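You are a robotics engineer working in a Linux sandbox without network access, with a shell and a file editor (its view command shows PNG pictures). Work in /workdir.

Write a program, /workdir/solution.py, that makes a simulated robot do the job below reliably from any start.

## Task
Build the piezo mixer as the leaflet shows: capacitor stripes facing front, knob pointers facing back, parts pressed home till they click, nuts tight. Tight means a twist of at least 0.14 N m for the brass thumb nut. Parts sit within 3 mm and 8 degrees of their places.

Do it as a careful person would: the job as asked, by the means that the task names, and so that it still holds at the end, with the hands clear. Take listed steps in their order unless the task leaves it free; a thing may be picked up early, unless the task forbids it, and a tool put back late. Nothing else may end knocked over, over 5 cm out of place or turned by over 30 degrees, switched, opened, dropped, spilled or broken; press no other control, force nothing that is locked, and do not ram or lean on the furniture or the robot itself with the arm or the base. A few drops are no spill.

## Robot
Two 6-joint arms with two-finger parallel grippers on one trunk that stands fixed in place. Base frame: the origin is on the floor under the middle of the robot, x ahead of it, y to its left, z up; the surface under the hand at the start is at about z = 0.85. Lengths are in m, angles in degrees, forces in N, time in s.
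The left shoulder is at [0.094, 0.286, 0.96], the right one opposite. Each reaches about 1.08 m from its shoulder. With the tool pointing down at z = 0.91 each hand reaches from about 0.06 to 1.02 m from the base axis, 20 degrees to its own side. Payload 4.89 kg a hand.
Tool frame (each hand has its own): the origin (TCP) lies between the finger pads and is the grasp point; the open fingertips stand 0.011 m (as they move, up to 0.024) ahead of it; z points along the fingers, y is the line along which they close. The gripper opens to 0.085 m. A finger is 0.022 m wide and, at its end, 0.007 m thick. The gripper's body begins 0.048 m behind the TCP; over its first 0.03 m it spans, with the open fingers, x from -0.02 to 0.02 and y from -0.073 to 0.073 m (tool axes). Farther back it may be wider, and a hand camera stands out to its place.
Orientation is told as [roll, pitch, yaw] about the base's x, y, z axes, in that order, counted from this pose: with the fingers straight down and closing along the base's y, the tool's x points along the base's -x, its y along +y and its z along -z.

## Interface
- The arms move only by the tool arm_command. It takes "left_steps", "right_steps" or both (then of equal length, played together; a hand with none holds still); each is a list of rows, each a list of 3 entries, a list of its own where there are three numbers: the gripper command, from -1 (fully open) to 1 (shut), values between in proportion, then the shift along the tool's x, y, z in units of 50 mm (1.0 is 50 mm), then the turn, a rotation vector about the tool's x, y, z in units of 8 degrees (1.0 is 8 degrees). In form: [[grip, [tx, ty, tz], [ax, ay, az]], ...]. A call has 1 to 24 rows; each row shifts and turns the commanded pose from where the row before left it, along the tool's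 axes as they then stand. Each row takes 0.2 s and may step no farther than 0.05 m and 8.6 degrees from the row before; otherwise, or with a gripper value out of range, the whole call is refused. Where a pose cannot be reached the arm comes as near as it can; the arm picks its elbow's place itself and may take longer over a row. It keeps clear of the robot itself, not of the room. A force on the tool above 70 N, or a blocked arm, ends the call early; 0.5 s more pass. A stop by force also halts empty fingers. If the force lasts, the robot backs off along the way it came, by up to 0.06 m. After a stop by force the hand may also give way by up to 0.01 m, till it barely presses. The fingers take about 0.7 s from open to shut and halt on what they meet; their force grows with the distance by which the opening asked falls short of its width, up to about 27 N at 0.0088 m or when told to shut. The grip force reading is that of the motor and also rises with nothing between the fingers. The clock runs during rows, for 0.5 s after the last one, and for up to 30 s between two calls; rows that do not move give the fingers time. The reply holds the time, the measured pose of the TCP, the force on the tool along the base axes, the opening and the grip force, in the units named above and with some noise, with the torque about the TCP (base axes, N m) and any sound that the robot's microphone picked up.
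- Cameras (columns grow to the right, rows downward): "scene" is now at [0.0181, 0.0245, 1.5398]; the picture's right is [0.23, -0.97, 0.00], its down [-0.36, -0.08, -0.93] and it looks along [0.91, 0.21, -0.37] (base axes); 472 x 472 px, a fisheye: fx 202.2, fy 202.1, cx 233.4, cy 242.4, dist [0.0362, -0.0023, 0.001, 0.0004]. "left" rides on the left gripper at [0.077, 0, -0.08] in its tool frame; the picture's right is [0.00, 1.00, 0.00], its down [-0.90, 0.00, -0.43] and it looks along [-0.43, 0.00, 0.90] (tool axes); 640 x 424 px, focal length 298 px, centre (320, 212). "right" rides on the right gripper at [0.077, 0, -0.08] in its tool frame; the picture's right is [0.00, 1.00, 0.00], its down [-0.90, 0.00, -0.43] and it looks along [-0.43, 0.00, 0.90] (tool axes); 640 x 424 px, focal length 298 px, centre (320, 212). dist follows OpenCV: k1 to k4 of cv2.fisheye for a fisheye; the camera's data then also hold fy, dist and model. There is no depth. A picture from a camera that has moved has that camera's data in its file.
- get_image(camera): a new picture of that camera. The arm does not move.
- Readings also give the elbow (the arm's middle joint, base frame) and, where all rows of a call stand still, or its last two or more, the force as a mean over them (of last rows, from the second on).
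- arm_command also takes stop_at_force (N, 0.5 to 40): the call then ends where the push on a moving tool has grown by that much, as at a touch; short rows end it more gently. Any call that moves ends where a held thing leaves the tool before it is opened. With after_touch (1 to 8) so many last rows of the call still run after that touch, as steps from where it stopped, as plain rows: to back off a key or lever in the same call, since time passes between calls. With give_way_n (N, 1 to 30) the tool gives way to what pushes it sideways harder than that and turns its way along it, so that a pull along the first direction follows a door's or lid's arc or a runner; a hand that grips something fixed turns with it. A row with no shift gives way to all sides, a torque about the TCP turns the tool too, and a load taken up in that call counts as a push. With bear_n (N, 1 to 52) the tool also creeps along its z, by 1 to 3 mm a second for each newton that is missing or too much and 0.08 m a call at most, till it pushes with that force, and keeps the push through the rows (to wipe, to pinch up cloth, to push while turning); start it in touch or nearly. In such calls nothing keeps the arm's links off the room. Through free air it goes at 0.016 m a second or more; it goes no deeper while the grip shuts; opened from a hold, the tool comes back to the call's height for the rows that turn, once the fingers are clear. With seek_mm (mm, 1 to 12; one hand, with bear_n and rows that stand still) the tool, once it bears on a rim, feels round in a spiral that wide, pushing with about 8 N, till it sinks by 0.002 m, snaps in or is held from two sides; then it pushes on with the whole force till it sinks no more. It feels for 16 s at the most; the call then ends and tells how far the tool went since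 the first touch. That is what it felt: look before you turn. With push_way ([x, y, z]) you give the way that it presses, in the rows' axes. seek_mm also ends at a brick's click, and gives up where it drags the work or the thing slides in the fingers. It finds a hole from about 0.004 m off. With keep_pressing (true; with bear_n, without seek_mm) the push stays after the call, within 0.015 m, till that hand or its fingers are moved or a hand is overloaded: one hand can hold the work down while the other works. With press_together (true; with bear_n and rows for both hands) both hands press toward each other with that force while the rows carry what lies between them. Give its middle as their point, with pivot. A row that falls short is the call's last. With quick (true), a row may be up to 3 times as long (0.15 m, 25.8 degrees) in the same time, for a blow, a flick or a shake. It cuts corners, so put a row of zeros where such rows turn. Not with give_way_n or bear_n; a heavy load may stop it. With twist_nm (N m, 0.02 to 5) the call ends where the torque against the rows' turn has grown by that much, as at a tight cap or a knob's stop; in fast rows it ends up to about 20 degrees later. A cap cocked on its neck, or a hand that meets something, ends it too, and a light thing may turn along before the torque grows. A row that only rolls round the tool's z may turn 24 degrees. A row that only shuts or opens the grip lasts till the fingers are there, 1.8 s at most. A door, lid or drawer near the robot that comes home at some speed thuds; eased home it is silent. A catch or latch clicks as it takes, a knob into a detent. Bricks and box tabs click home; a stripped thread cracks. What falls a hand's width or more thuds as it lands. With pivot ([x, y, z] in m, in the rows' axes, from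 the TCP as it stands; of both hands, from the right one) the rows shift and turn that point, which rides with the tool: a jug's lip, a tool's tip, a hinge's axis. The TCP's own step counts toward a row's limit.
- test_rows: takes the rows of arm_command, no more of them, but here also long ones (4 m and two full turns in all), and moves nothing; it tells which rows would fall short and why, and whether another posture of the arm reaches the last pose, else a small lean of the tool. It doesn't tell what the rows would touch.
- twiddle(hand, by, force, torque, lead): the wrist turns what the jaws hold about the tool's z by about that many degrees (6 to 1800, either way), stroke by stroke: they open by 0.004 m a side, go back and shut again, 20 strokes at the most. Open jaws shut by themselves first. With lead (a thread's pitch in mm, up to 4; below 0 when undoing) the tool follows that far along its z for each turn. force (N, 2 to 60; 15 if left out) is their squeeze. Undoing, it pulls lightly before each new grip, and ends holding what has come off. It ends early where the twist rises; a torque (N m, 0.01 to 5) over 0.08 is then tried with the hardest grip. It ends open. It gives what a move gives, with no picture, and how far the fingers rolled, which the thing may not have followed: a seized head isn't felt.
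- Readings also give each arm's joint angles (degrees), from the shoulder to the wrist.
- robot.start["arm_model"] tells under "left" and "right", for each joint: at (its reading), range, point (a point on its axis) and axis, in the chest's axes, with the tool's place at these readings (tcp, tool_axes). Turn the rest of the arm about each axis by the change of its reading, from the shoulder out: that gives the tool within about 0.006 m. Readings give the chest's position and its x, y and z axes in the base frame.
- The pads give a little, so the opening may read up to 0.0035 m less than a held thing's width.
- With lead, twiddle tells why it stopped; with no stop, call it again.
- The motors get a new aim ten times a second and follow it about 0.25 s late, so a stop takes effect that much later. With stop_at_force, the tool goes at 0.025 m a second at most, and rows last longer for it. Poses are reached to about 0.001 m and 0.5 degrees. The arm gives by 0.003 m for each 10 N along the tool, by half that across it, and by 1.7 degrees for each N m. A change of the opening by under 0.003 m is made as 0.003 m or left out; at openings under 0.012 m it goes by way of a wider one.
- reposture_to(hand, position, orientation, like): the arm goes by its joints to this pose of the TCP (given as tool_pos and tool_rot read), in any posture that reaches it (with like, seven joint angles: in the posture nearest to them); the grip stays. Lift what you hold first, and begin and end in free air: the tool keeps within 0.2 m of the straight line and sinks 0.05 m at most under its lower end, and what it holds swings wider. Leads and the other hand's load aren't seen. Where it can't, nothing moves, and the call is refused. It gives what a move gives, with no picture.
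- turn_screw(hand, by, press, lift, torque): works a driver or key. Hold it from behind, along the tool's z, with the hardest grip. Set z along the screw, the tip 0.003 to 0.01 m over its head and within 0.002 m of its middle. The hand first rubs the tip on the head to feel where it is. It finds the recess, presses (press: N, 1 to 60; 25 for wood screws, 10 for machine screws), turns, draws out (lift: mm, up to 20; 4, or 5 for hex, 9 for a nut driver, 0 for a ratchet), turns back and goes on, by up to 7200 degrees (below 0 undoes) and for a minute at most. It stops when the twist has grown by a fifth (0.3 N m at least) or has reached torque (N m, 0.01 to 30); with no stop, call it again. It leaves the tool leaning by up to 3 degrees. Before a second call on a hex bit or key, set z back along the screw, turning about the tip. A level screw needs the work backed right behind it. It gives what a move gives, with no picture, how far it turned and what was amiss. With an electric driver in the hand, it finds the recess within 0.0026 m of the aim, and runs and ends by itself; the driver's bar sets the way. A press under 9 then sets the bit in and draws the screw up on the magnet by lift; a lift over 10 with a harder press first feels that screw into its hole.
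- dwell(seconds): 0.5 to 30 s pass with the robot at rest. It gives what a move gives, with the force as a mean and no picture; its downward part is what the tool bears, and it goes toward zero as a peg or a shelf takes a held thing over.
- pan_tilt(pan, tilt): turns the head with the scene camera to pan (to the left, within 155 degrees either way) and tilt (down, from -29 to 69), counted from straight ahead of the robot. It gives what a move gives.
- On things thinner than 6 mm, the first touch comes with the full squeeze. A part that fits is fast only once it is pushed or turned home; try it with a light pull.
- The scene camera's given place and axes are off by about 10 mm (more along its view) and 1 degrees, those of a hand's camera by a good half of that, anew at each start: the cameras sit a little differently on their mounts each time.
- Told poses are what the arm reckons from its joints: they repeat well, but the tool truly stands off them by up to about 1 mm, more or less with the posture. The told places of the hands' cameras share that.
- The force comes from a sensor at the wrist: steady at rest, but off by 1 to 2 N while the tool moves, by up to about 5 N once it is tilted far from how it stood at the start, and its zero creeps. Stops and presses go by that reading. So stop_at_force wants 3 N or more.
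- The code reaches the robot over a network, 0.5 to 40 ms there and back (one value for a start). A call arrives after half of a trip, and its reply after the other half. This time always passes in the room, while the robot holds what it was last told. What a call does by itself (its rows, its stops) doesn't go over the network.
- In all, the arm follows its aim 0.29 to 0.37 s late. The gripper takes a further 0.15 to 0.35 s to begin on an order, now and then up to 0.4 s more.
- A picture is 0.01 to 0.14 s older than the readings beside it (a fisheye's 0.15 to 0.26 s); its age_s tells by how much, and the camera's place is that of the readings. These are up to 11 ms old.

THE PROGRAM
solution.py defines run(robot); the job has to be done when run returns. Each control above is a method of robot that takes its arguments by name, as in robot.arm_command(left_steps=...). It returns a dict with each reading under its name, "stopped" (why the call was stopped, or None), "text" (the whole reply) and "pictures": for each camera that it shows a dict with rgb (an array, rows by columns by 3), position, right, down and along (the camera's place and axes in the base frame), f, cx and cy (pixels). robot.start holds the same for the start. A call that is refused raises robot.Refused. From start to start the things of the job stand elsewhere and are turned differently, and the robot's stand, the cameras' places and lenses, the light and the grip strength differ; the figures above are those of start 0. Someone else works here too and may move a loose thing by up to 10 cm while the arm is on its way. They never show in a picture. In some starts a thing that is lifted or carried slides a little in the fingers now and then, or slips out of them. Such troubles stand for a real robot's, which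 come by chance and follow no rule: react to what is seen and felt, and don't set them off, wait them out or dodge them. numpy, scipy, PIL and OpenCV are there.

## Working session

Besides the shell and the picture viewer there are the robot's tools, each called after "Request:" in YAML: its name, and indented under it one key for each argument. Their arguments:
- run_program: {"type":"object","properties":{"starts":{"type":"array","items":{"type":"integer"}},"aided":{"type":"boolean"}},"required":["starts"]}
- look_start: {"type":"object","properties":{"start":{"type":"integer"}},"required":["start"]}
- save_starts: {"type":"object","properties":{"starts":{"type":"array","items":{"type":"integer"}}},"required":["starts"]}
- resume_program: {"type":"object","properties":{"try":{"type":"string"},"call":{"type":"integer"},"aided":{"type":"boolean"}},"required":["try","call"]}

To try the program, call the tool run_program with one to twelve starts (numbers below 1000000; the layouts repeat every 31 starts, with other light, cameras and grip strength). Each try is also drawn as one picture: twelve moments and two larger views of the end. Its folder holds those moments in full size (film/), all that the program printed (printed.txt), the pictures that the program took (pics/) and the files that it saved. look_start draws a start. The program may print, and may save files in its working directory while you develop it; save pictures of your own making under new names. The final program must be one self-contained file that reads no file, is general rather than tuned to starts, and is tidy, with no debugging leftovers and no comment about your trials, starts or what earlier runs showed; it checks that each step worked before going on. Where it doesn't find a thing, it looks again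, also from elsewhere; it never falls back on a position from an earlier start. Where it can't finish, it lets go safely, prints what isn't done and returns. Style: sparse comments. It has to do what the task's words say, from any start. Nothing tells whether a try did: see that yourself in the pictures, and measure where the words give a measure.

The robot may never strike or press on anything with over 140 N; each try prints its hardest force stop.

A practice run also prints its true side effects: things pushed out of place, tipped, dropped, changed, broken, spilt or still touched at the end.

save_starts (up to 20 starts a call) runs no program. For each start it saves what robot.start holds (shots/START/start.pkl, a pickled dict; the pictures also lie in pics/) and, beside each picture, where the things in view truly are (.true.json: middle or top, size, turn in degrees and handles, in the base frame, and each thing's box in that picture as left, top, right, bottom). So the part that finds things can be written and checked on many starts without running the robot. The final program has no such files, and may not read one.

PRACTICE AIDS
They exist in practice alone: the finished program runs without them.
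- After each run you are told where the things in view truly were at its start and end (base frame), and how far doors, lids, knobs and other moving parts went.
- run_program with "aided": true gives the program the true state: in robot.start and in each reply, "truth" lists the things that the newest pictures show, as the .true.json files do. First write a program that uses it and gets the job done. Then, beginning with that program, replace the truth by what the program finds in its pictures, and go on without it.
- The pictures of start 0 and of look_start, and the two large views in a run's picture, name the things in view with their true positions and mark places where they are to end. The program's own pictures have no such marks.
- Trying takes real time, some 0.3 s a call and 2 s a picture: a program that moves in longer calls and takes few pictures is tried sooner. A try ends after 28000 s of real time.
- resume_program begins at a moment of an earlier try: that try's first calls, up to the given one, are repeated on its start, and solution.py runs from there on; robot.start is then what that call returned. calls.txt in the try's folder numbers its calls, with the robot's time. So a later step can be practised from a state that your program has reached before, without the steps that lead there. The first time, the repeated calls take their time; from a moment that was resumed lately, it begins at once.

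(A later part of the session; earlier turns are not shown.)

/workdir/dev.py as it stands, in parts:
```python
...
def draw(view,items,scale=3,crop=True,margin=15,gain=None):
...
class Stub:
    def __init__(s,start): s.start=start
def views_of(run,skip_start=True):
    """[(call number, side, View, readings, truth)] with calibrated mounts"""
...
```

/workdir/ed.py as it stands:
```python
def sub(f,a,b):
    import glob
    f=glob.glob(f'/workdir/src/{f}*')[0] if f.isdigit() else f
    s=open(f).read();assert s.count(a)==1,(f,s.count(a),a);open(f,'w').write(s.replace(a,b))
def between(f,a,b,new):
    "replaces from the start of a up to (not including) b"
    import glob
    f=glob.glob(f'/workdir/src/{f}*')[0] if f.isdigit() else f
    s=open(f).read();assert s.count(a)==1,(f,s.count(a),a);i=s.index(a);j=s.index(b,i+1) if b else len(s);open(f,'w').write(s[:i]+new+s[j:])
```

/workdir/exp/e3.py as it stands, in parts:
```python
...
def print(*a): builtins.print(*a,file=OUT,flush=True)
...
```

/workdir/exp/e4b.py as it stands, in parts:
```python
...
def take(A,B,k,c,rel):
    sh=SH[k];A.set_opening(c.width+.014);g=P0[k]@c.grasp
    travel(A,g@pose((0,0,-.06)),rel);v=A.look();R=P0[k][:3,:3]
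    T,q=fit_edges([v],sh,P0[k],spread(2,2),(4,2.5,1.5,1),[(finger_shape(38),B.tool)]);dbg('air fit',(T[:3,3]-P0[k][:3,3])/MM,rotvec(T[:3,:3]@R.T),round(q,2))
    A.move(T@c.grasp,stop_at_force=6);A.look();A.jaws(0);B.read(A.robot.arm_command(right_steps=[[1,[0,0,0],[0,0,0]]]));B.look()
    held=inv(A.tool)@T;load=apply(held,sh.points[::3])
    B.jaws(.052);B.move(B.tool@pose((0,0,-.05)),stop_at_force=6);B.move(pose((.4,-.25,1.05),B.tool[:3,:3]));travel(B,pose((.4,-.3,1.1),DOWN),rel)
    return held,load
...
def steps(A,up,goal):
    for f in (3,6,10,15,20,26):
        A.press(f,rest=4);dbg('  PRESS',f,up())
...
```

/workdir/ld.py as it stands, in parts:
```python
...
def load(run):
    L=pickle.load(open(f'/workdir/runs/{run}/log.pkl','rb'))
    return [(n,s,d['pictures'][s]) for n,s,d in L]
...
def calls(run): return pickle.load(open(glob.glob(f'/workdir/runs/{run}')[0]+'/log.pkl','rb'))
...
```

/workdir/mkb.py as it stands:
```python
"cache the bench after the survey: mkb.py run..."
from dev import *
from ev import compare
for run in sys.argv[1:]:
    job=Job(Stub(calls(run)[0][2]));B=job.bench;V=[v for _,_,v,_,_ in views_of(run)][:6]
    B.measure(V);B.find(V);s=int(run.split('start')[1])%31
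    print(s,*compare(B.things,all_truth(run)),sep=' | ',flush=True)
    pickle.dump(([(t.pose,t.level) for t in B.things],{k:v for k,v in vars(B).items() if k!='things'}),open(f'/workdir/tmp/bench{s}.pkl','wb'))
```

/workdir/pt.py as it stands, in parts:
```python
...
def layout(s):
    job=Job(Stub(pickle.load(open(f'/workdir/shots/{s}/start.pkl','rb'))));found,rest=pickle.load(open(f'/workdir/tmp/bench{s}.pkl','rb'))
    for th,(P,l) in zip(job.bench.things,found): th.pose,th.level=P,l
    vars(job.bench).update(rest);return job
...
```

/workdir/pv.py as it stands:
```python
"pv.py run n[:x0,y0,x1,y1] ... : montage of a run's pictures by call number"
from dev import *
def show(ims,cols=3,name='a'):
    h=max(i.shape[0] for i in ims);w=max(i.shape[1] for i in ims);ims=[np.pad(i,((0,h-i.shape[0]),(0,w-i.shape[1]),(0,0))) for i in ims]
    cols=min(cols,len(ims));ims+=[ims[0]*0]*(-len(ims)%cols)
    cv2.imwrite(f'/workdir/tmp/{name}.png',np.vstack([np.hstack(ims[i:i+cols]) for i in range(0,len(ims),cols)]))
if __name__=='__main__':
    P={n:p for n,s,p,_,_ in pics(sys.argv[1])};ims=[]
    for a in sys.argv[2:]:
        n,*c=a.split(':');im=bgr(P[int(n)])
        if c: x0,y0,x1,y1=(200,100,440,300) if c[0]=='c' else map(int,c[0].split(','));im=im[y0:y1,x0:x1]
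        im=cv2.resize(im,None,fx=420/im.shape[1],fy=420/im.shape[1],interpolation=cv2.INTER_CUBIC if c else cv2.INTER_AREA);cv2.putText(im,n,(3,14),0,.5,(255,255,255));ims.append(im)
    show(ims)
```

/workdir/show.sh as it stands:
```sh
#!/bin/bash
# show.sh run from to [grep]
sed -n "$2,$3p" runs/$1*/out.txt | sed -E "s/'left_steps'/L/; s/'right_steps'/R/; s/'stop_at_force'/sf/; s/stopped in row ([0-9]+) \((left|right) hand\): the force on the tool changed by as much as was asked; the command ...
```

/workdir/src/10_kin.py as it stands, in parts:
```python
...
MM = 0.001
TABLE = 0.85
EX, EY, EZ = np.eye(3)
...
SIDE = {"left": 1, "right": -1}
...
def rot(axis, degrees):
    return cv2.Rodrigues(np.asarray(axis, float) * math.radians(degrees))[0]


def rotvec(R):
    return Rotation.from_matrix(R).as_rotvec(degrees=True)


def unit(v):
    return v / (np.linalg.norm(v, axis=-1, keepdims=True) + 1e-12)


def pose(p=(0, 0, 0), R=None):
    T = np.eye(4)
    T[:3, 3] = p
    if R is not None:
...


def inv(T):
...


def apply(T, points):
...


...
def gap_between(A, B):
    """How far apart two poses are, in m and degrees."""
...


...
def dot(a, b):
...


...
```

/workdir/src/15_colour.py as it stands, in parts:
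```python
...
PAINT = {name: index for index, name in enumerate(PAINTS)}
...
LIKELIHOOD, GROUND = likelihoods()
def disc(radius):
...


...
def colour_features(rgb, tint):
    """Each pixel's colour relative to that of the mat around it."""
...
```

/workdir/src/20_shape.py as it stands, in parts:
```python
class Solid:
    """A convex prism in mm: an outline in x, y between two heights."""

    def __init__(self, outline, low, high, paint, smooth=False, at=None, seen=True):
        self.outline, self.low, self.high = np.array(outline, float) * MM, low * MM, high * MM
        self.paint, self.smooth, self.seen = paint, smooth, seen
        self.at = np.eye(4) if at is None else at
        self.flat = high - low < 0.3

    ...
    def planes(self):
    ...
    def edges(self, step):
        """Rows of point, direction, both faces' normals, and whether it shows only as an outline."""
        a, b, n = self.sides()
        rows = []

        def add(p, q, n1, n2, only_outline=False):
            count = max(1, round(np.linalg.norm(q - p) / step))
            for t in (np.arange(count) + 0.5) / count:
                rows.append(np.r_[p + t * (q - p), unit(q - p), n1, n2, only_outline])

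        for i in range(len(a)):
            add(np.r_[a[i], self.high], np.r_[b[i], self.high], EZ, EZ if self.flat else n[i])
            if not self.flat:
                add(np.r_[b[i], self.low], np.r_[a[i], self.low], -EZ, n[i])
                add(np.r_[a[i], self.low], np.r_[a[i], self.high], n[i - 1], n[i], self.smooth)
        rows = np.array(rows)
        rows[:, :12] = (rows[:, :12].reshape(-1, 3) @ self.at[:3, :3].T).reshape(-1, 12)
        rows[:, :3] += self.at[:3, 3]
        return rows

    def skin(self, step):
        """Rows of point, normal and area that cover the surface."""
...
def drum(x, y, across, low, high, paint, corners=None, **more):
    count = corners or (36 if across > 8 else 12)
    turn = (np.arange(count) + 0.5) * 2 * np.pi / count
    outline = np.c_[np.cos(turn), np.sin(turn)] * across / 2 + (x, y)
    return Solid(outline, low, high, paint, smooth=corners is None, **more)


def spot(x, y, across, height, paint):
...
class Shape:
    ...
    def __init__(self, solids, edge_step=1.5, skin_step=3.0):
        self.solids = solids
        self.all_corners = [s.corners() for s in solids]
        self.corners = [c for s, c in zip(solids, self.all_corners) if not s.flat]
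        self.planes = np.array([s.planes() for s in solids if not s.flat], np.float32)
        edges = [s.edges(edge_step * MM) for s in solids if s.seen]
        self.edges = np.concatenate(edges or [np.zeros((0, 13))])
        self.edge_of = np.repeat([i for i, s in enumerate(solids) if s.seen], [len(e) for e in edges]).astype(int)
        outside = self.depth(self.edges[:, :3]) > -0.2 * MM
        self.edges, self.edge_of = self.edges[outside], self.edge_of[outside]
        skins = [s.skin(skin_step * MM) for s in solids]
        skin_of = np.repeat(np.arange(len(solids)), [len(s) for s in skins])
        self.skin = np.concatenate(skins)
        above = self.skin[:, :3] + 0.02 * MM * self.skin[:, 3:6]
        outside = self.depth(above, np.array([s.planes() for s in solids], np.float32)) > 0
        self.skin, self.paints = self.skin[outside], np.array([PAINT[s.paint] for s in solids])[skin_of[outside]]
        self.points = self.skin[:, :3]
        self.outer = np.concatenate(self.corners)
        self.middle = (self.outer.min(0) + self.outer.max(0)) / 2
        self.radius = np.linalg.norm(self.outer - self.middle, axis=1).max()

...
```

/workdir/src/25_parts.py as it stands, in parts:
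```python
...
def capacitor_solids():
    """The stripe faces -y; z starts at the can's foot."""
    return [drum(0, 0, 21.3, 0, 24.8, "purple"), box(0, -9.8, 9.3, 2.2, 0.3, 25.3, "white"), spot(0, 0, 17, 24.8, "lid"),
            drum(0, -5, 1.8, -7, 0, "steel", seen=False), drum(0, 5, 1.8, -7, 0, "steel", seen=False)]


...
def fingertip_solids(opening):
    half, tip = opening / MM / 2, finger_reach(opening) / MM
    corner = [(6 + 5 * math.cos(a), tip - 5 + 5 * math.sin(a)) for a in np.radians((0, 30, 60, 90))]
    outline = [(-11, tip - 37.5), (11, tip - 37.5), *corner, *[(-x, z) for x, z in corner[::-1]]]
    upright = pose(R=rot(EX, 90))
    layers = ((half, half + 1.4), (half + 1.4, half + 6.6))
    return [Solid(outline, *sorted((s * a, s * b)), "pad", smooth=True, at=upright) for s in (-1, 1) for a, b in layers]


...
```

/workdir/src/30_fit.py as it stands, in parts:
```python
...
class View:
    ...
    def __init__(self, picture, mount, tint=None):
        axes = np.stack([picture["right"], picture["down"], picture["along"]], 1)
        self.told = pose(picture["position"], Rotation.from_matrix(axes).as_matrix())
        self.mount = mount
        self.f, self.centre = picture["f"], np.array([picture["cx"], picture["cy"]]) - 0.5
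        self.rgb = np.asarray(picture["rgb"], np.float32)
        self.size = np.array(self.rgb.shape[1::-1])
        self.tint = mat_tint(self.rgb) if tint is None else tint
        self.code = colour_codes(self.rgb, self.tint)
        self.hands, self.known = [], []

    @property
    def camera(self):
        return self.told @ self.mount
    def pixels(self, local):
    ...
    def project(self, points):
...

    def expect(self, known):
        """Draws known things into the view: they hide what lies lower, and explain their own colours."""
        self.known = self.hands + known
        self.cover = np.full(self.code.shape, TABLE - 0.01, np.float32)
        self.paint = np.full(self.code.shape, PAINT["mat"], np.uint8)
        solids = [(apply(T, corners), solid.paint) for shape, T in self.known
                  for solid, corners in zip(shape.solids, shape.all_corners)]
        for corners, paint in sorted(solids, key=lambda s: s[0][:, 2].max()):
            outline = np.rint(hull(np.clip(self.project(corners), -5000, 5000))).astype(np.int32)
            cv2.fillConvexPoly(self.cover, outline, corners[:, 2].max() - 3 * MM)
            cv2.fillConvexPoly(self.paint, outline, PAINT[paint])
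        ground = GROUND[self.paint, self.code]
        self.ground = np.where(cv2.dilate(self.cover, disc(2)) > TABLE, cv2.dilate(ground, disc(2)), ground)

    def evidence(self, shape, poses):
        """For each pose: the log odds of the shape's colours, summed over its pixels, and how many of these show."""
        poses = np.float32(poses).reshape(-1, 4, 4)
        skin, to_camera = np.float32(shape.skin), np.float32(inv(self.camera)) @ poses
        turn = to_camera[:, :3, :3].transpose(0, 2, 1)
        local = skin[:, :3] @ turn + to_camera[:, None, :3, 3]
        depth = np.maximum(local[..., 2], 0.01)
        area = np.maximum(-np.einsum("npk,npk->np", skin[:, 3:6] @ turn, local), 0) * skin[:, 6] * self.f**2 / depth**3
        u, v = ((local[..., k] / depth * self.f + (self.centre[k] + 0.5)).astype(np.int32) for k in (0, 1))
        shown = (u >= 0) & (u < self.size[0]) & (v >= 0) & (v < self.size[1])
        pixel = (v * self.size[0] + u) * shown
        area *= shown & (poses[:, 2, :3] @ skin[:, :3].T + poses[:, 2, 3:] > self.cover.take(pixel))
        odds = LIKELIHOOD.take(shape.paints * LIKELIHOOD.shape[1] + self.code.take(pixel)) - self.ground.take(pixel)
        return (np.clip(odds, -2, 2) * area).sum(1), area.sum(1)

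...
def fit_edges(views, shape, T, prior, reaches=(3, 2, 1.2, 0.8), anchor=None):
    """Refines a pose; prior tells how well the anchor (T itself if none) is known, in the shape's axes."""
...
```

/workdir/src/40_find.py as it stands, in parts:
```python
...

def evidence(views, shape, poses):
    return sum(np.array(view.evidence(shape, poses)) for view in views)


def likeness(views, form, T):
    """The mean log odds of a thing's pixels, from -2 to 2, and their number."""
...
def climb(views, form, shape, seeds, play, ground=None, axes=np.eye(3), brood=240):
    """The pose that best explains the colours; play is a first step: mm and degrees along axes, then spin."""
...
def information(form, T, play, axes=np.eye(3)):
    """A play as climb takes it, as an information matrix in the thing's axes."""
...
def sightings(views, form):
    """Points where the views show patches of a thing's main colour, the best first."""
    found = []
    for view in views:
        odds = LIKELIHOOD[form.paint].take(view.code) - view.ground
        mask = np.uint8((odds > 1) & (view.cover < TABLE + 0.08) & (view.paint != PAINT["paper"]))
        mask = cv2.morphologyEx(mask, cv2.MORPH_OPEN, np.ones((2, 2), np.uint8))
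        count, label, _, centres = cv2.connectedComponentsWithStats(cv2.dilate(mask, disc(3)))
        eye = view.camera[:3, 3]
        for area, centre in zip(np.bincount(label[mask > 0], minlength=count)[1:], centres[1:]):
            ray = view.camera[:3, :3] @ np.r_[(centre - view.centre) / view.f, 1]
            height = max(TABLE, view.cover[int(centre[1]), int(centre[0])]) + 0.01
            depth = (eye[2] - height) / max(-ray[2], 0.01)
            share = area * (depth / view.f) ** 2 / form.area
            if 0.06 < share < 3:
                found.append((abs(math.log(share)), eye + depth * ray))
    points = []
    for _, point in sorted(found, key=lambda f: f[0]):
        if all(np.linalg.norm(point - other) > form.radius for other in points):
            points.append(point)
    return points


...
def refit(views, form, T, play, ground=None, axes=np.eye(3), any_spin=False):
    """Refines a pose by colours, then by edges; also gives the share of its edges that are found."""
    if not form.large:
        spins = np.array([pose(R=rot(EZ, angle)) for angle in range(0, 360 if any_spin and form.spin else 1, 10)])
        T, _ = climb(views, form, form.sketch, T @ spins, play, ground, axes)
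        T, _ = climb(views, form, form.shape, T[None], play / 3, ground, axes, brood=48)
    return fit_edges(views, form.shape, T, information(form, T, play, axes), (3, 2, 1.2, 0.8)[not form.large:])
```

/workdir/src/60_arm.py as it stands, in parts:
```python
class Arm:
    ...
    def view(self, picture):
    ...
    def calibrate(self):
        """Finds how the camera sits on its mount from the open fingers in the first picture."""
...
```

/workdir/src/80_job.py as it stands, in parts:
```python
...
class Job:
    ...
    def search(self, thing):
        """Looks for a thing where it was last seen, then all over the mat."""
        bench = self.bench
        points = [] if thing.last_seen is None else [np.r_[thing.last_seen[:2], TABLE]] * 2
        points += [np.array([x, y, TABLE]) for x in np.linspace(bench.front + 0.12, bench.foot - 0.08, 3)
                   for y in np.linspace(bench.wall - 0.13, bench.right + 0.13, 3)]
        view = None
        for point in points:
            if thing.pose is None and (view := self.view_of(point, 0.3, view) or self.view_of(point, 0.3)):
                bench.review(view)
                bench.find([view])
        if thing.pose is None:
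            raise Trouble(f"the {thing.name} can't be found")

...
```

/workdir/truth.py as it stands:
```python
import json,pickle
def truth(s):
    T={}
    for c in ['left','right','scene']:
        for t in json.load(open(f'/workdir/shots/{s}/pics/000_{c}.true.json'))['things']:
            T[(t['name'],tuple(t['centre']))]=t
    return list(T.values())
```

```bash
cd /workdir && W=200 ./show.sh 006 465 480 | grep -v pic; W=200 ./show.sh 006 503 516 | grep -v pic;  W=200 ./show.sh 006 549 553 | grep -v pic; grep -E "^#(4[0-9]|5[0-4]|6[0-9]|7[0-9]) " runs/006_start0/out.txt | grep -v pic | grep -E "bear|stop" | sed -E "s/the commanded pose.*//" | cut -c1-200
```

```text
  PROBE 2.5 0 0 -> [1.5 0.5 9.4]
#304 t461.4  {L: 2} p[0.6467, 0.1879, 0.9495] F[-0.2, 1.0, -2.2] w54.0 g26.8
#305 t462.3  {L: 1} p[0.6454, 0.1885, 0.9497] F[0.2, 0.6, -1.8] w54.0 g26.6
#306 t465.8  {L: 14, sf: 4} p[0.6453, 0.1888, 0.9359] F[0.3, 0.9, -2.4] w54.0 g26.8
  PROBE 1.5 0 0 -> [1.1 0.6 2.4]
#307 t467.3  {L: 4} p[0.6454, 0.1886, 0.9495] F[0.0, 0.9, -2.4] w54.0 g26.7
#308 t468.1  {L: 1} p[0.6436, 0.1884, 0.9491] F[0.1, 1.1, -2.4] w54.0 g27.0
#309 t469.0  {L: 1} p[0.6437, 0.1885, 0.9491] F[0.3, 1.2, -2.4] w54.0 g26.4
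#310 t471.3  {L: 8, 'bear_n': 5} p[0.6443, 0.1884, 0.9374] F[0.0, 1.7, -1.5] w54.0 g26.9
  PRESS [0.3 0.2 3.9]
#311 t473.2  {L: 6, 'bear_n': 12} p[0.6445, 0.1882, 0.9334] F[0.6, 2.2, 8.0] w54.0 g26.8
  PRESS [ 0.5 -0.  -0.1]
#313 t475.0  {L: 1} p[0.6444, 0.1882, 0.9335] F[-0.3, 1.3, -0.1] w59.5 g0.0
#314 t477.5  {L: 2, sf: 8} p[0.6441, 0.1882, 0.9735] F[-0.3, 1.2, -0.2] w59.5 g0.1
#326 t489.9  {L: 1} p[0.527, 0.1253, 0.9508] F[-0.2, 1.3, 0.3] w19.9 g26.9
#327 t492.0  {L: 11, sf: 4} p[0.5269, 0.1254, 0.9467] F[0.2, 1.3, 0.5] w19.9 g26.3 STOP@8
  PROBE 2 0 0 -> [ 2.2 -0.   9.3]
#328 t492.9  {L: 1} p[0.5269, 0.1255, 0.9504] F[-0.4, 1.3, -0.4] w19.9 g26.6
#329 t493.8  {L: 1} p[0.5247, 0.125, 0.9501] F[0.4, 1.6, -0.3] w19.9 g26.7
#330 t496.2  {L: 11, sf: 4} p[0.5243, 0.1252, 0.9433] F[-0.4, 1.2, 0.2] w19.9 g27.0 STOP@9
  PROBE 0 0 0 -> [-0.5 -0.4  5.9]
#331 t497.3  {L: 2} p[0.5254, 0.1251, 0.9509] F[-0.2, 1.0, -0.2] w19.9 g27.4
#332 t498.2  {L: 1} p[0.5248, 0.1261, 0.9498] F[-0.2, 1.4, -0.5] w19.9 g26.6
#333 t499.1  {L: 1} p[0.5237, 0.1257, 0.9498] F[-0.6, 0.9, -0.2] w19.9 g27.2
#334 t500.5  {L: 4, 'bear_n': 3} p[0.524, 0.1258, 0.9455] F[0.3, 0.9, 0.5] w19.9 g26.6
  PRESS [-0.8  0.2  8.1]
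#335 t542.8 twiddle {'hand': 'left', 'by': 720, 'lead': 0.8, 'torque': 0.2} p[0.5233, 0.1249, 0.942] F[-0.5, 1.3, 0.1] w31.2 g0.0 fingers rolled: 720.0 strokes: 5
  TW [-2.7  0.6  4.6]
#353 t697.2  {L: 1} p[0.7572, 0.1121, 0.9506] F[-0.5, 0.8, 0.3] w19.9 g27.1
#354 t698.1  {L: 1} p[0.7572, 0.1123, 0.9506] F[-0.3, 0.5, 0.5] w19.9 g27.1
#355 t699.6  {L: 4, 'bear_n': 3} p[0.7569, 0.1122, 0.9464] F[-0.2, 0.9, 0.1] w19.9 g26.3
  PRESS [-0. -0.  8.]
#356 t750.1 twiddle {'hand': 'left', 'by': 720, 'lead': 1.5, 'torque': 0.2} p[0.7569, 0.1128, 0.9453] F[-0.7, 1.7, 0.9] w31.2 g0.1 fingers rolled: 720.0 strokes: 5
#47 t64.9  {'left_steps': 8, 'stop_at_force': 4} p[0.6626, 0.2334, 0.9112] F[0.4, -0.1, 1.4] w22.1 g27.0 stopped in row 6 (left hand): the force on the tool changed by as much as was asked; 
#50 t68.4  {'left_steps': 8, 'stop_at_force': 4} p[0.6617, 0.2336, 0.9112] F[0.2, -0.1, 1.2] w22.1 g26.9 stopped in row 6 (left hand): the force on the tool changed by as much as was asked; 
#53 t71.9  {'left_steps': 8, 'stop_at_force': 4} p[0.6597, 0.2342, 0.9118] F[-1.6, 0.2, 4.4] w22.1 g27.4 stopped in row 6 (left hand): the force on the tool changed by as much as was asked; 
#63 t83.8  {'left_steps': 4, 'bear_n': 3} p[0.6587, 0.2326, 0.9118] F[0.8, 0.0, 5.3] w22.1 g26.9
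#64 t85.3  {'left_steps': 4, 'bear_n': 6} p[0.6589, 0.2326, 0.9117] F[-0.7, -0.4, 5.7] w22.1 g26.8
#65 t86.7  {'left_steps': 4, 'bear_n': 10} p[0.659, 0.2325, 0.9107] F[-1.4, -0.2, 8.1] w22.1 g27.1
#66 t88.2  {'left_steps': 4, 'bear_n': 15} p[0.6592, 0.2326, 0.9098] F[-2.6, -0.1, 15.1] w22.1 g26.3
#67 t89.7  {'left_steps': 4, 'bear_n': 20} p[0.6594, 0.2326, 0.9042] F[-2.2, 0.9, 11.3] w22.1 g26.5 heard: snap
#68 t91.2  {'left_steps': 4, 'bear_n': 26} p[0.6595, 0.2331, 0.9017] F[-2.3, 1.6, 22.8] w21.6 g26.8
#71 t95.4  {'left_steps': 2, 'stop_at_force': 8} p[0.6589, 0.233, 0.937] F[-0.1, -0.1, 0.2] w28.3 g0.1
#75 t101.0  {'left_steps': 2, 'stop_at_force': 8} p[0.5285, 0.3851, 0.8958] F[0.5, 0.7, -0.2] w37.6 g0.0
#76 t102.7  {'left_steps': 5, 'stop_at_force': 6} p[0.5294, 0.3854, 0.8825] F[0.1, 0.4, 0.7] w37.6 g0.1
```

```bash
cd /workdir && python - <<'EOF'
from dev import *
print([ (t['centre'],t['size']) for n,k,r in calls('006_start0')[-30:] for t in r.get('truth') or [] if 'batt' in t['name']][-1:], [ (t['centre']) for n,k,r in calls('006_start0')[30:90] for t in r.get('truth') or [] if 'block' in t['name']][-1:])
old={s:[Arm(Stub(pickle.load(open(f'shots/{s}/start.pkl','rb'))),h) for h in SIDE] for s in range(6)}
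for s in old:
    for a in old[s]: a.calibrate()
pickle.dump({s:[a.mount for a in old[s]] for s in old},open('tmp/mounts.pkl','wb'))
EOF
python - <<'EOF'
from ed import *
sub('20','''    def __init__(self, outline, low, high, paint, smooth=False, at=None, seen=True):''','''    def __init__(self, outline, low, high, paint, at=None, seen=True):''')
sub('20','self.paint, self.smooth, self.seen = paint, smooth, seen','self.paint, self.seen = paint, seen')
sub('20','n[i - 1], n[i], self.smooth)','n[i - 1], n[i], n[i - 1] @ n[i] > 0.8)')
sub('20','return Solid(outline, low, high, paint, smooth=corners is None, **more)','return Solid(outline, low, high, paint, **more)')
sub('25','"pad", smooth=True, at=upright','"pad", at=upright')
between('20','        self.all_corners =','        skins = ','''        self.all_corners, self.all_planes = [s.corners() for s in solids], np.float32([s.planes() for s in solids])
        self.corners = [c for s, c in zip(solids, self.all_corners) if not s.flat]
        self.planes = self.all_planes[[not s.flat for s in solids]]
        edges = np.concatenate([s.edges(edge_step * MM) for s in solids if s.seen])
        self.edges = edges[self.depth(edges[:, :3]) > -0.2 * MM]
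''')
sub('20','self.depth(above, np.array([s.planes() for s in solids], np.float32))','self.depth(above, self.all_planes)')
between('25','    return [drum(0, 0, 21.3, 0, 24.8, "purple")','            drum(0, -5, 1.8','''    arc = [(11 * math.sin(a), -11 * math.cos(a)) for a in np.radians(np.linspace(-32, 32, 5))]
    return [drum(0, 0, 21.2, 0, 24.8, "purple"), Solid([*arc, (4.5, -7.2), (-4.5, -7.2)], 0.3, 24.9, "white"),
            spot(0, 0, 17, 24.9, "lid"),
''')
between('30','    def expect(self','    def evidence','''    def expect(self, known):
        """Draws known things into the view: they hide what lies behind them, and explain their own colours."""
        self.known = self.hands + known
        nearness = np.maximum(self.rays @ np.float32(self.camera[2, :3] / (TABLE - self.camera[2, 3])), 0.5)
        paint = np.full(nearness.shape, PAINT["mat"], np.uint8)
        for shape, T in self.known:
            into = inv(self.camera) @ T
            normals = shape.all_planes[..., :3] @ into[:3, :3].T
            offsets = shape.all_planes[..., 3] + normals @ into[:3, 3]
            for solid, corners, n, d in zip(shape.solids, shape.all_corners, normals, offsets):
                local = apply(into, corners)
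                px = self.pixels(local) / 2 if local[:, 2].min() > 0 else np.array([(0, 0), self.size])
                (u0, v0), (u1, v1) = np.clip([px.min(0), px.max(0) + 2], 0, self.size // 2).astype(int)
                if u1 > u0 and v1 > v0 and local[:, 2].max() > 0 and (d < 0).any():
                    window = np.s_[v0:v1, u0:u1]
                    crossing = np.tensordot(np.float32(n / (d + 1e-12)[:, None]), self.rays[window], (1, 2))
                    entry = crossing[d < 0].min(0)
                    front = (entry > crossing[d >= 0].max(0)) & (entry > nearness[window])
                    nearness[window][front], paint[window][front] = entry[front], PAINT[solid.paint]
        self.depth, self.paint = (cv2.resize(a, self.size, interpolation=cv2.INTER_NEAREST) for a in (1 / nearness, paint))
        ground = GROUND[self.paint, self.code]
        self.ground = np.where(cv2.dilate(self.paint, disc(2)) > 0, cv2.dilate(ground, disc(2)), ground)

''')
sub('30','''        self.hands, self.known = [], []
''','''        self.hands, self.known = [], []
        u, v = np.meshgrid(*((np.arange(0.5, n, 2) - c) / self.f for n, c in zip(self.size, self.centre)))
        self.rays = np.float32(np.dstack([u, v, 1 + 0 * u]))
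''')
sub('30','(poses[:, 2, :3] @ skin[:, :3].T + poses[:, 2, 3:] > self.cover.take(pixel))','(depth < self.depth.take(pixel) + 6 * MM)')
between('40','        mask = np.uint8((odds > 1)','    points = []','''        mask = (odds > 1) & (view.depth < 0.6) & ~np.isin(view.paint, (PAINT["pad"], PAINT["paper"]))
        mask = cv2.morphologyEx(np.uint8(mask), cv2.MORPH_OPEN, np.ones((2, 2), np.uint8))
        count, label, _, centres = cv2.connectedComponentsWithStats(cv2.dilate(mask, disc(3)))
        for area, centre in zip(np.bincount(label[mask > 0], minlength=count)[1:], centres[1:]):
            ray = view.camera[:3, :3] @ np.r_[(centre - view.centre) / view.f, 1]
            depth = view.depth[int(centre[1]), int(centre[0])] - 0.01 / max(-ray[2], 0.1)
            share = area * (depth / view.f) ** 2 / form.area
            if 0.06 < share < 3 and unit(ray)[2] < -0.5:
                found.append((abs(math.log(share)), view.camera[:3, 3] + depth * ray))
''')
between('40','''    if not form.large:
        spins''',None,'''    spins = np.array([pose(R=rot(EZ, angle)) for angle in range(0, 360 if any_spin and form.spin else 1, 10)])
    T, _ = climb(views, form, form.sketch, T @ spins, play, ground, axes, brood=72 if form.large else 240)
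    if not form.large:
        T, _ = climb(views, form, form.shape, T[None], play / 3, ground, axes, brood=48)
    return fit_edges(views, form.shape, T, information(form, T, play, axes), (3, 2, 1.2, 0.8)[not form.large:])
''')
EOF
export OMP_NUM_THREADS=1 OPENBLAS_NUM_THREADS=1
python - <<'EOF'
from pv import *
old=pickle.load(open('tmp/mounts.pkl','rb'))
for s in old:
    for h,m in zip(SIDE,old[s]):
        a=Arm(Stub(pickle.load(open(f'shots/{s}/start.pkl','rb'))),h);a.calibrate();print(np.array(gap_between(m,a.mount))*(1000,1),end='')
from pt import layout
job=layout(1);V={n:v for n,s,v,r,t in views_of('009_start1')};ims=[]
for n in (23,80,151):
    t=time.time();job.bench.show([V[n]]);print(round(time.time()-t,2),end=' ');ims.append(cv2.resize(np.uint8(.5*V[n].rgb[:,:,::-1]+.5*cv2.applyColorMap(V[n].paint*12,cv2.COLORMAP_JET)),None,fx=.65,fy=.65))
show(ims)
EOF
(python mkb.py 008_start{0,1,2,3,4,5} > tmp/o1 2>&1 & python mkb.py 008_start{6,7,8,9,10,11} > tmp/o2 2>&1; wait); cat tmp/o1 tmp/o2 | cut -c1-300
```

```text
[([0.584, 0.235, 0.877], [0.048, 0.026, 0.017])] [[0.585, 0.235, 0.877]]
[0.16 0.08][0.04 0.03][0.05 0.02][0.03 0.02][0.07 0.03][0.06 0.03][0.01 0.01][0.03 0.01][0.08 0.04][0.09 0.06][0.11 0.06][0.09 0.04]0 | capacitor d[-4. -4. -0.] tilt 90/90 yaw 0 | red knob d[-1. -2.  0.] tilt 0/0 yaw -19
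1 | yellow knob d[ 1. -1.  0.] tilt 0/0 yaw 16
2 | capacitor d[-4.  3. -0.] tilt 90/90 yaw 0 | panel d[-5. -0.  4.] tilt 1/0 yaw -0 | yellow knob d[ 1. -1.  0.] tilt 0/0 yaw 14
3
4
5 | yellow knob d[0. 2. 0.] tilt 0/0 yaw 17
6
7 | yellow card MISSING
8 | panel d[-3.  2.  3.] tilt 1/0 yaw 0 | blue knob d[-2.  2.  0.] tilt 0/0 yaw -18
9 | yellow card d[ 3.  3. -2.] tilt 79/77 yaw 0 | yellow knob d[ 1. -2.  0.] tilt 0/0 yaw 12
10 | yellow knob d[ 0. -2.  0.] tilt 0/0 yaw 22
11 | module d[ 2.  1. -6.] tilt 0/7 yaw 0 | yellow knob d[-2.  1.  0.] tilt 0/0 yaw 15Traceback (most recent call last):
  File "<stdin>", line 9, in <module>
  File "/workdir/src/45_bench.py", line 74, in show
    view.expect(self.placed(*without))
    ~~~~~~~~~~~^^^^^^^^^^^^^^^^^^^^^^^
  File "/workdir/src/30_fit.py", line 57, in expect
    normals = shape.all_planes[..., :3] @ into[:3, :3].T
              ^^^^^^^^^^^^^^^^
AttributeError: 'Shape' object has no attribute 'all_planes'. Did you mean: 'all_corners'?
```

View /workdir/tmp/a.png

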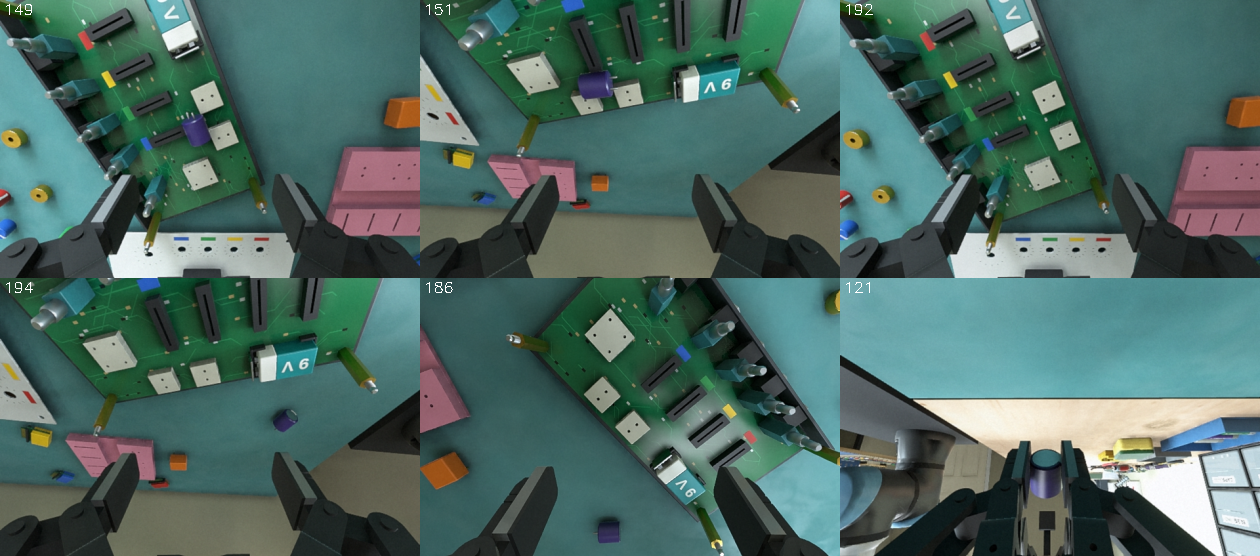

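```bash
cd /workdir && export OMP_NUM_THREADS=1 OPENBLAS_NUM_THREADS=1; python - <<'EOF'
from pv import *
from pt import layout
job=layout(1);VV={n:(v,t,r) for n,s,v,r,t in views_of('009_start1')};V={n:v[0] for n,v in VV.items()};ims=[]
for n in (23,80,151):
    t=time.time();job.bench.show([V[n]]);print(round(time.time()-t,2),end=' ');ims.append(cv2.resize(np.uint8(.6*V[n].rgb[:,:,::-1]+.4*cv2.applyColorMap(V[n].paint*12,cv2.COLORMAP_JET)),None,fx=.65,fy=.65))
form=job.steps[1][0].form;print()
for th in job.bench.things:
    if th.name=='capacitor': th.pose=None
for n in (61,63,72,74,80,82,84,173,176):
    if n not in VV: continue
    v,T,r=VV[n];c=[t for t in T if 'capac' in t['name']];t=min(c,key=lambda t:np.linalg.norm(t['centre']-v.camera[:3,3]))
    P=pose(np.array(t['centre'])-form.middle+(np.array([-.5,2.3,0]) if n<170 else np.array([1.5,-.5,0]))*MM,rot(EZ,t['yaw']))
    job.bench.show([v]);out=[]
    for k in range(3):
        Q,f=refit([v],form,P@pose(R=rot(EZ,25*k)),np.array([1.5,1.5,0,0,0,0,6]),any_spin=True);out.append(np.r_[(Q[:3,3]-P[:3,3])[:2]/MM,rotvec(Q[:3,:3]@P[:3,:3].T)[2],f,likeness([v],form,Q)[0]].round(1))
    print(n,*out)
    if n in(63,80,176): ims.append(cv2.resize(draw(v,[(form.shape,Q)],4,margin=8),(416,330)))
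show(ims)
EOF
```

```text
0.02 0.02 0.02 
61 [-0.  -0.2 -0.5  0.8  1.3] [-0.  -0.2 -0.   0.8  1.3] [-0.  -0.2 -0.1  0.8  1.3]
63 [ 0.2 -0.3 -0.6  0.8  1.3] [ 0.2 -0.3 -0.7  0.8  1.3] [ 0.2 -0.4 -1.   0.8  1.3]
72 [ 0.1  0.3 -0.5  0.8  1.2] [ 0.1  0.3 -0.5  0.8  1.2] [ 0.1  0.3 -0.7  0.8  1.2]
74 [ 0.   0.4 -1.7  0.7  1.3] [-0.   0.4 -1.6  0.7  1.3] [-0.   0.4 -1.5  0.7  1.3]
80 [ 0.8 -0.6 -1.   0.6  1.3] [ 1.4 -1.1  4.7  0.5  1.2] [ 0.7 -0.5 -1.1  0.6  1.3]
82 [ 0.4 -0.7 -1.1  0.6  1.3] [ 0.4 -0.7 -1.2  0.6  1.4] [ 0.4 -0.7 -1.2  0.6  1.4]
84 [-0.2  0.2 -1.   0.6  1. ] [-0.2  0.2 -1.   0.6  1. ] [-0.2  0.2 -1.1  0.6  1. ]
176 [ -0.7  -0.1 -42.7   0.5   0.8] [ -0.5   0.  -20.6   0.5   0.9] [ -0.6  -0.1 -20.5   0.5   0.9]
```

View /workdir/tmp/a.png

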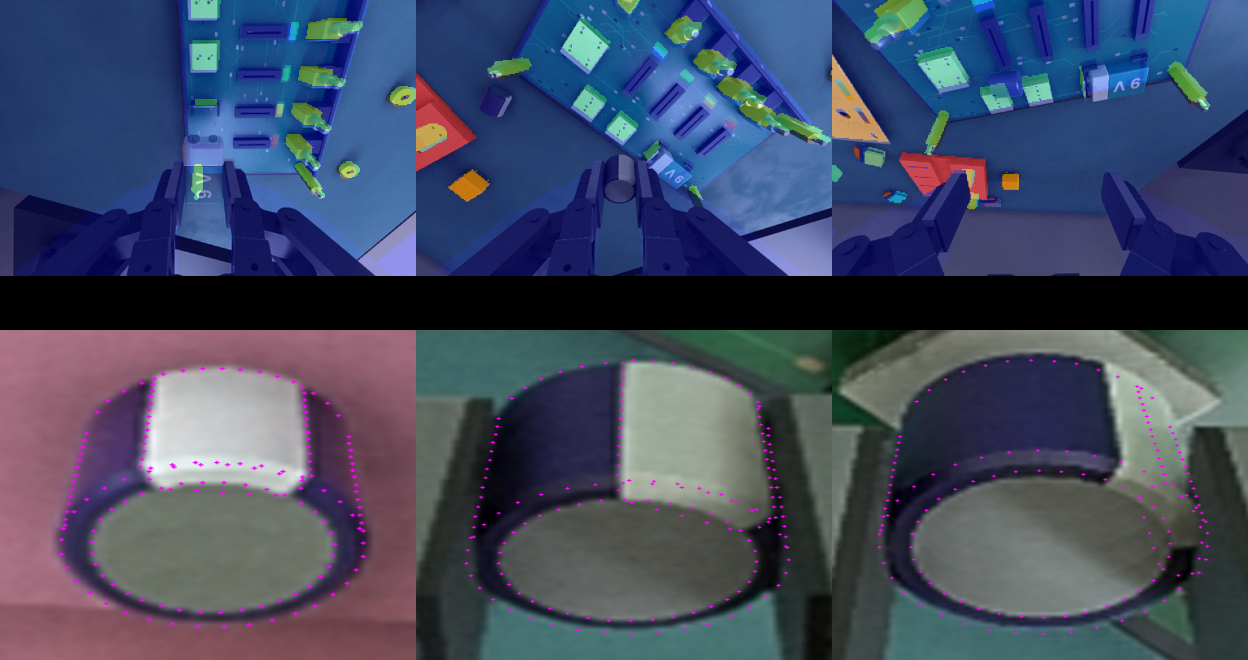

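```bash
cd /workdir && cat fitcol.py tmp/boot.py | cut -c1-220; python - <<'EOF'
from pv import *
from pt import layout
job=layout(1);VV={n:(v,t,r) for n,s,v,r,t in views_of('009_start1')}
form=job.steps[1][0].form
for n in (61,74,80,84,173,176):
    if n not in VV: continue
    v,T,r=VV[n];c=[t for t in T if 'capac' in t['name']];t=min(c,key=lambda t:np.linalg.norm(t['centre']-v.camera[:3,3]))
    P=pose(np.array(t['centre'])-form.middle+(np.array([-.5,2.3,0]) if n<170 else np.array([1.5,-.5,0]))*MM,rot(EZ,t['yaw']))
    F=colour_features(v.rgb,v.tint);sh=form.shape;W=apply(P,sh.points);N=sh.skin[:,3:6]@P[:3,:3].T;ok=dot(N,unit(v.camera[:3,3]-W))>.3
    px=np.rint(v.project(W)).astype(int)
    print(n,v.tint,*[(p,np.median(F[px[m,1],px[m,0]],0).round(2)) for p in('purple','white','lid') for m in [ok&(sh.paints==PAINT[p])]])
EOF
```

```text
import pickle,numpy as np,re
S=pickle.load(open('/workdir/tmp/cols.pkl','rb'));out=[]
for k,X in S.items():
    X=X.astype(float);m=np.median(X,0);C=np.diag((1.4*np.median(abs(X-m),0))**2+1e-5)
    for i in range(30):
        d=np.einsum('ij,jk,ik->i',X-m,np.linalg.inv(C),X-m);w=7/(4+d);m=w@X/w.sum();C=((X-m).T*w)@(X-m)/len(X)
    L=np.linalg.cholesky(C*1.2+np.diag([.012,.012,.12])**2)
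    out.append(f'    "{k}": ({", ".join(f"{round(x,3)+0:g}" for x in np.r_[m,L[np.tril_indices(3)]])}),\n');print(len(X),out[-1],end='')
s=open('/workdir/src/15_colour.py').read()
s=re.sub(r'PAINTS = \{\n.*?\n\}\nPAINT = .*?\n','PAINTS = {\n'+''.join(out)+'}\nPAINT = {name: index for index, name in enumerate(PAINTS)}\n',s,count=1,flags=re.S)
open('/workdir/src/15_colour.py','w').write(s)
from dev import *
S={k:[] for k in PAINT};things=all_things()
for s in range(12):
    run=f'008_start{s}';V=[v for _,_,v,_,_ in views_of(run)];B=Bench(things);B.measure(V)
    for th,(T,l) in zip(things,pickle.load(open(f'tmp/found{s}.pkl','rb'))): th.pose=T if l or th.form.large else None
    for th,t in zip(things[4:6],[t for t in all_truth(run) if 'capac' in t['name']][:2]):
        if t['tilt']==0: th.pose=true_pose(t,th.form.shape)
    for v in V:
        F=colour_features(v.rgb,v.tint);eye=v.camera[:3,3]
        for th in things:
            if th.pose is None or not v.inside(v.project(th.middle),-50*th.form.large) or np.linalg.norm(eye-th.middle)>.47: continue
            f=th.form;sh=f.shape;v.expect(B.placed(th));T=th.pose
            if not f.large: T,_=climb([v],f,f.sketch,T[None],f.play(1.5,2,True),brood=48)
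            T,q=fit_edges([v],sh,T,spread(1,.7),(1.5,1))
            P=apply(T,sh.skin[:,:3]);ok=(dot(unit(eye-P),sh.skin[:,3:6]@T[:3,:3].T)>.3)&v.inside(v.project(P))
            ok[ok]&=~sh.hides(sh.skin[ok,:3],apply(inv(T),eye))
            px=np.rint(v.project(P[ok])).astype(int);vis=v.cover[px[:,1],px[:,0]]<P[ok,2];px=px[vis]
            for k,i in PAINT.items(): m=px[sh.paints[ok][vis]==i];S[k].append(F[m[:,1],m[:,0]][::1+len(m)//300])
        f=F[::8,::8].reshape(-1,3);S['mat'].append(f[np.abs(f[:,:2]).max(1)<.06][::5])
        S['pad'].append(F[340:400:4,100:150:4].reshape(-1,3))
S['paper']=S['grey']
pickle.dump({k:np.concatenate(v) for k,v in S.items()},open('tmp/cols.pkl','wb'))
61 [0.61 1.   0.99] ('purple', array([ 0.15, -0.02,  0.19], dtype=float32)) ('white', array([0.17, 0.01, 0.75], dtype=float32)) ('lid', array([ 0.15, -0.02,  0.2 ], dtype=float32))
74 [0.61 1.   0.99] ('purple', array([0.16, 0.11, 0.1 ], dtype=float32)) ('white', array([0.17, 0.  , 1.03], dtype=float32)) ('lid', array([ 0.15, -0.03,  0.3 ], dtype=float32))
80 [0.61 1.   0.99] ('purple', array([ 0.14,  0.02, -0.4 ], dtype=float32)) ('white', array([ 0.15, -0.02,  0.54], dtype=float32)) ('lid', array([ 0.15, -0.01, -0.12], dtype=float32))
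84 [0.61 1.   0.99] ('purple', array([ 0.14,  0.03, -0.33], dtype=float32)) ('white', array([ 0.13, -0.03,  0.45], dtype=float32)) ('lid', array([ 0.15, -0.01, -0.  ], dtype=float32))
176 [0.59 1.   1.02] ('purple', array([ 0.15,  0.11, -0.51], dtype=float32)) ('white', array([ 0.15, -0.04,  0.19], dtype=float32)) ('lid', array([ 0.16, -0.01,  0.09], dtype=float32))
```

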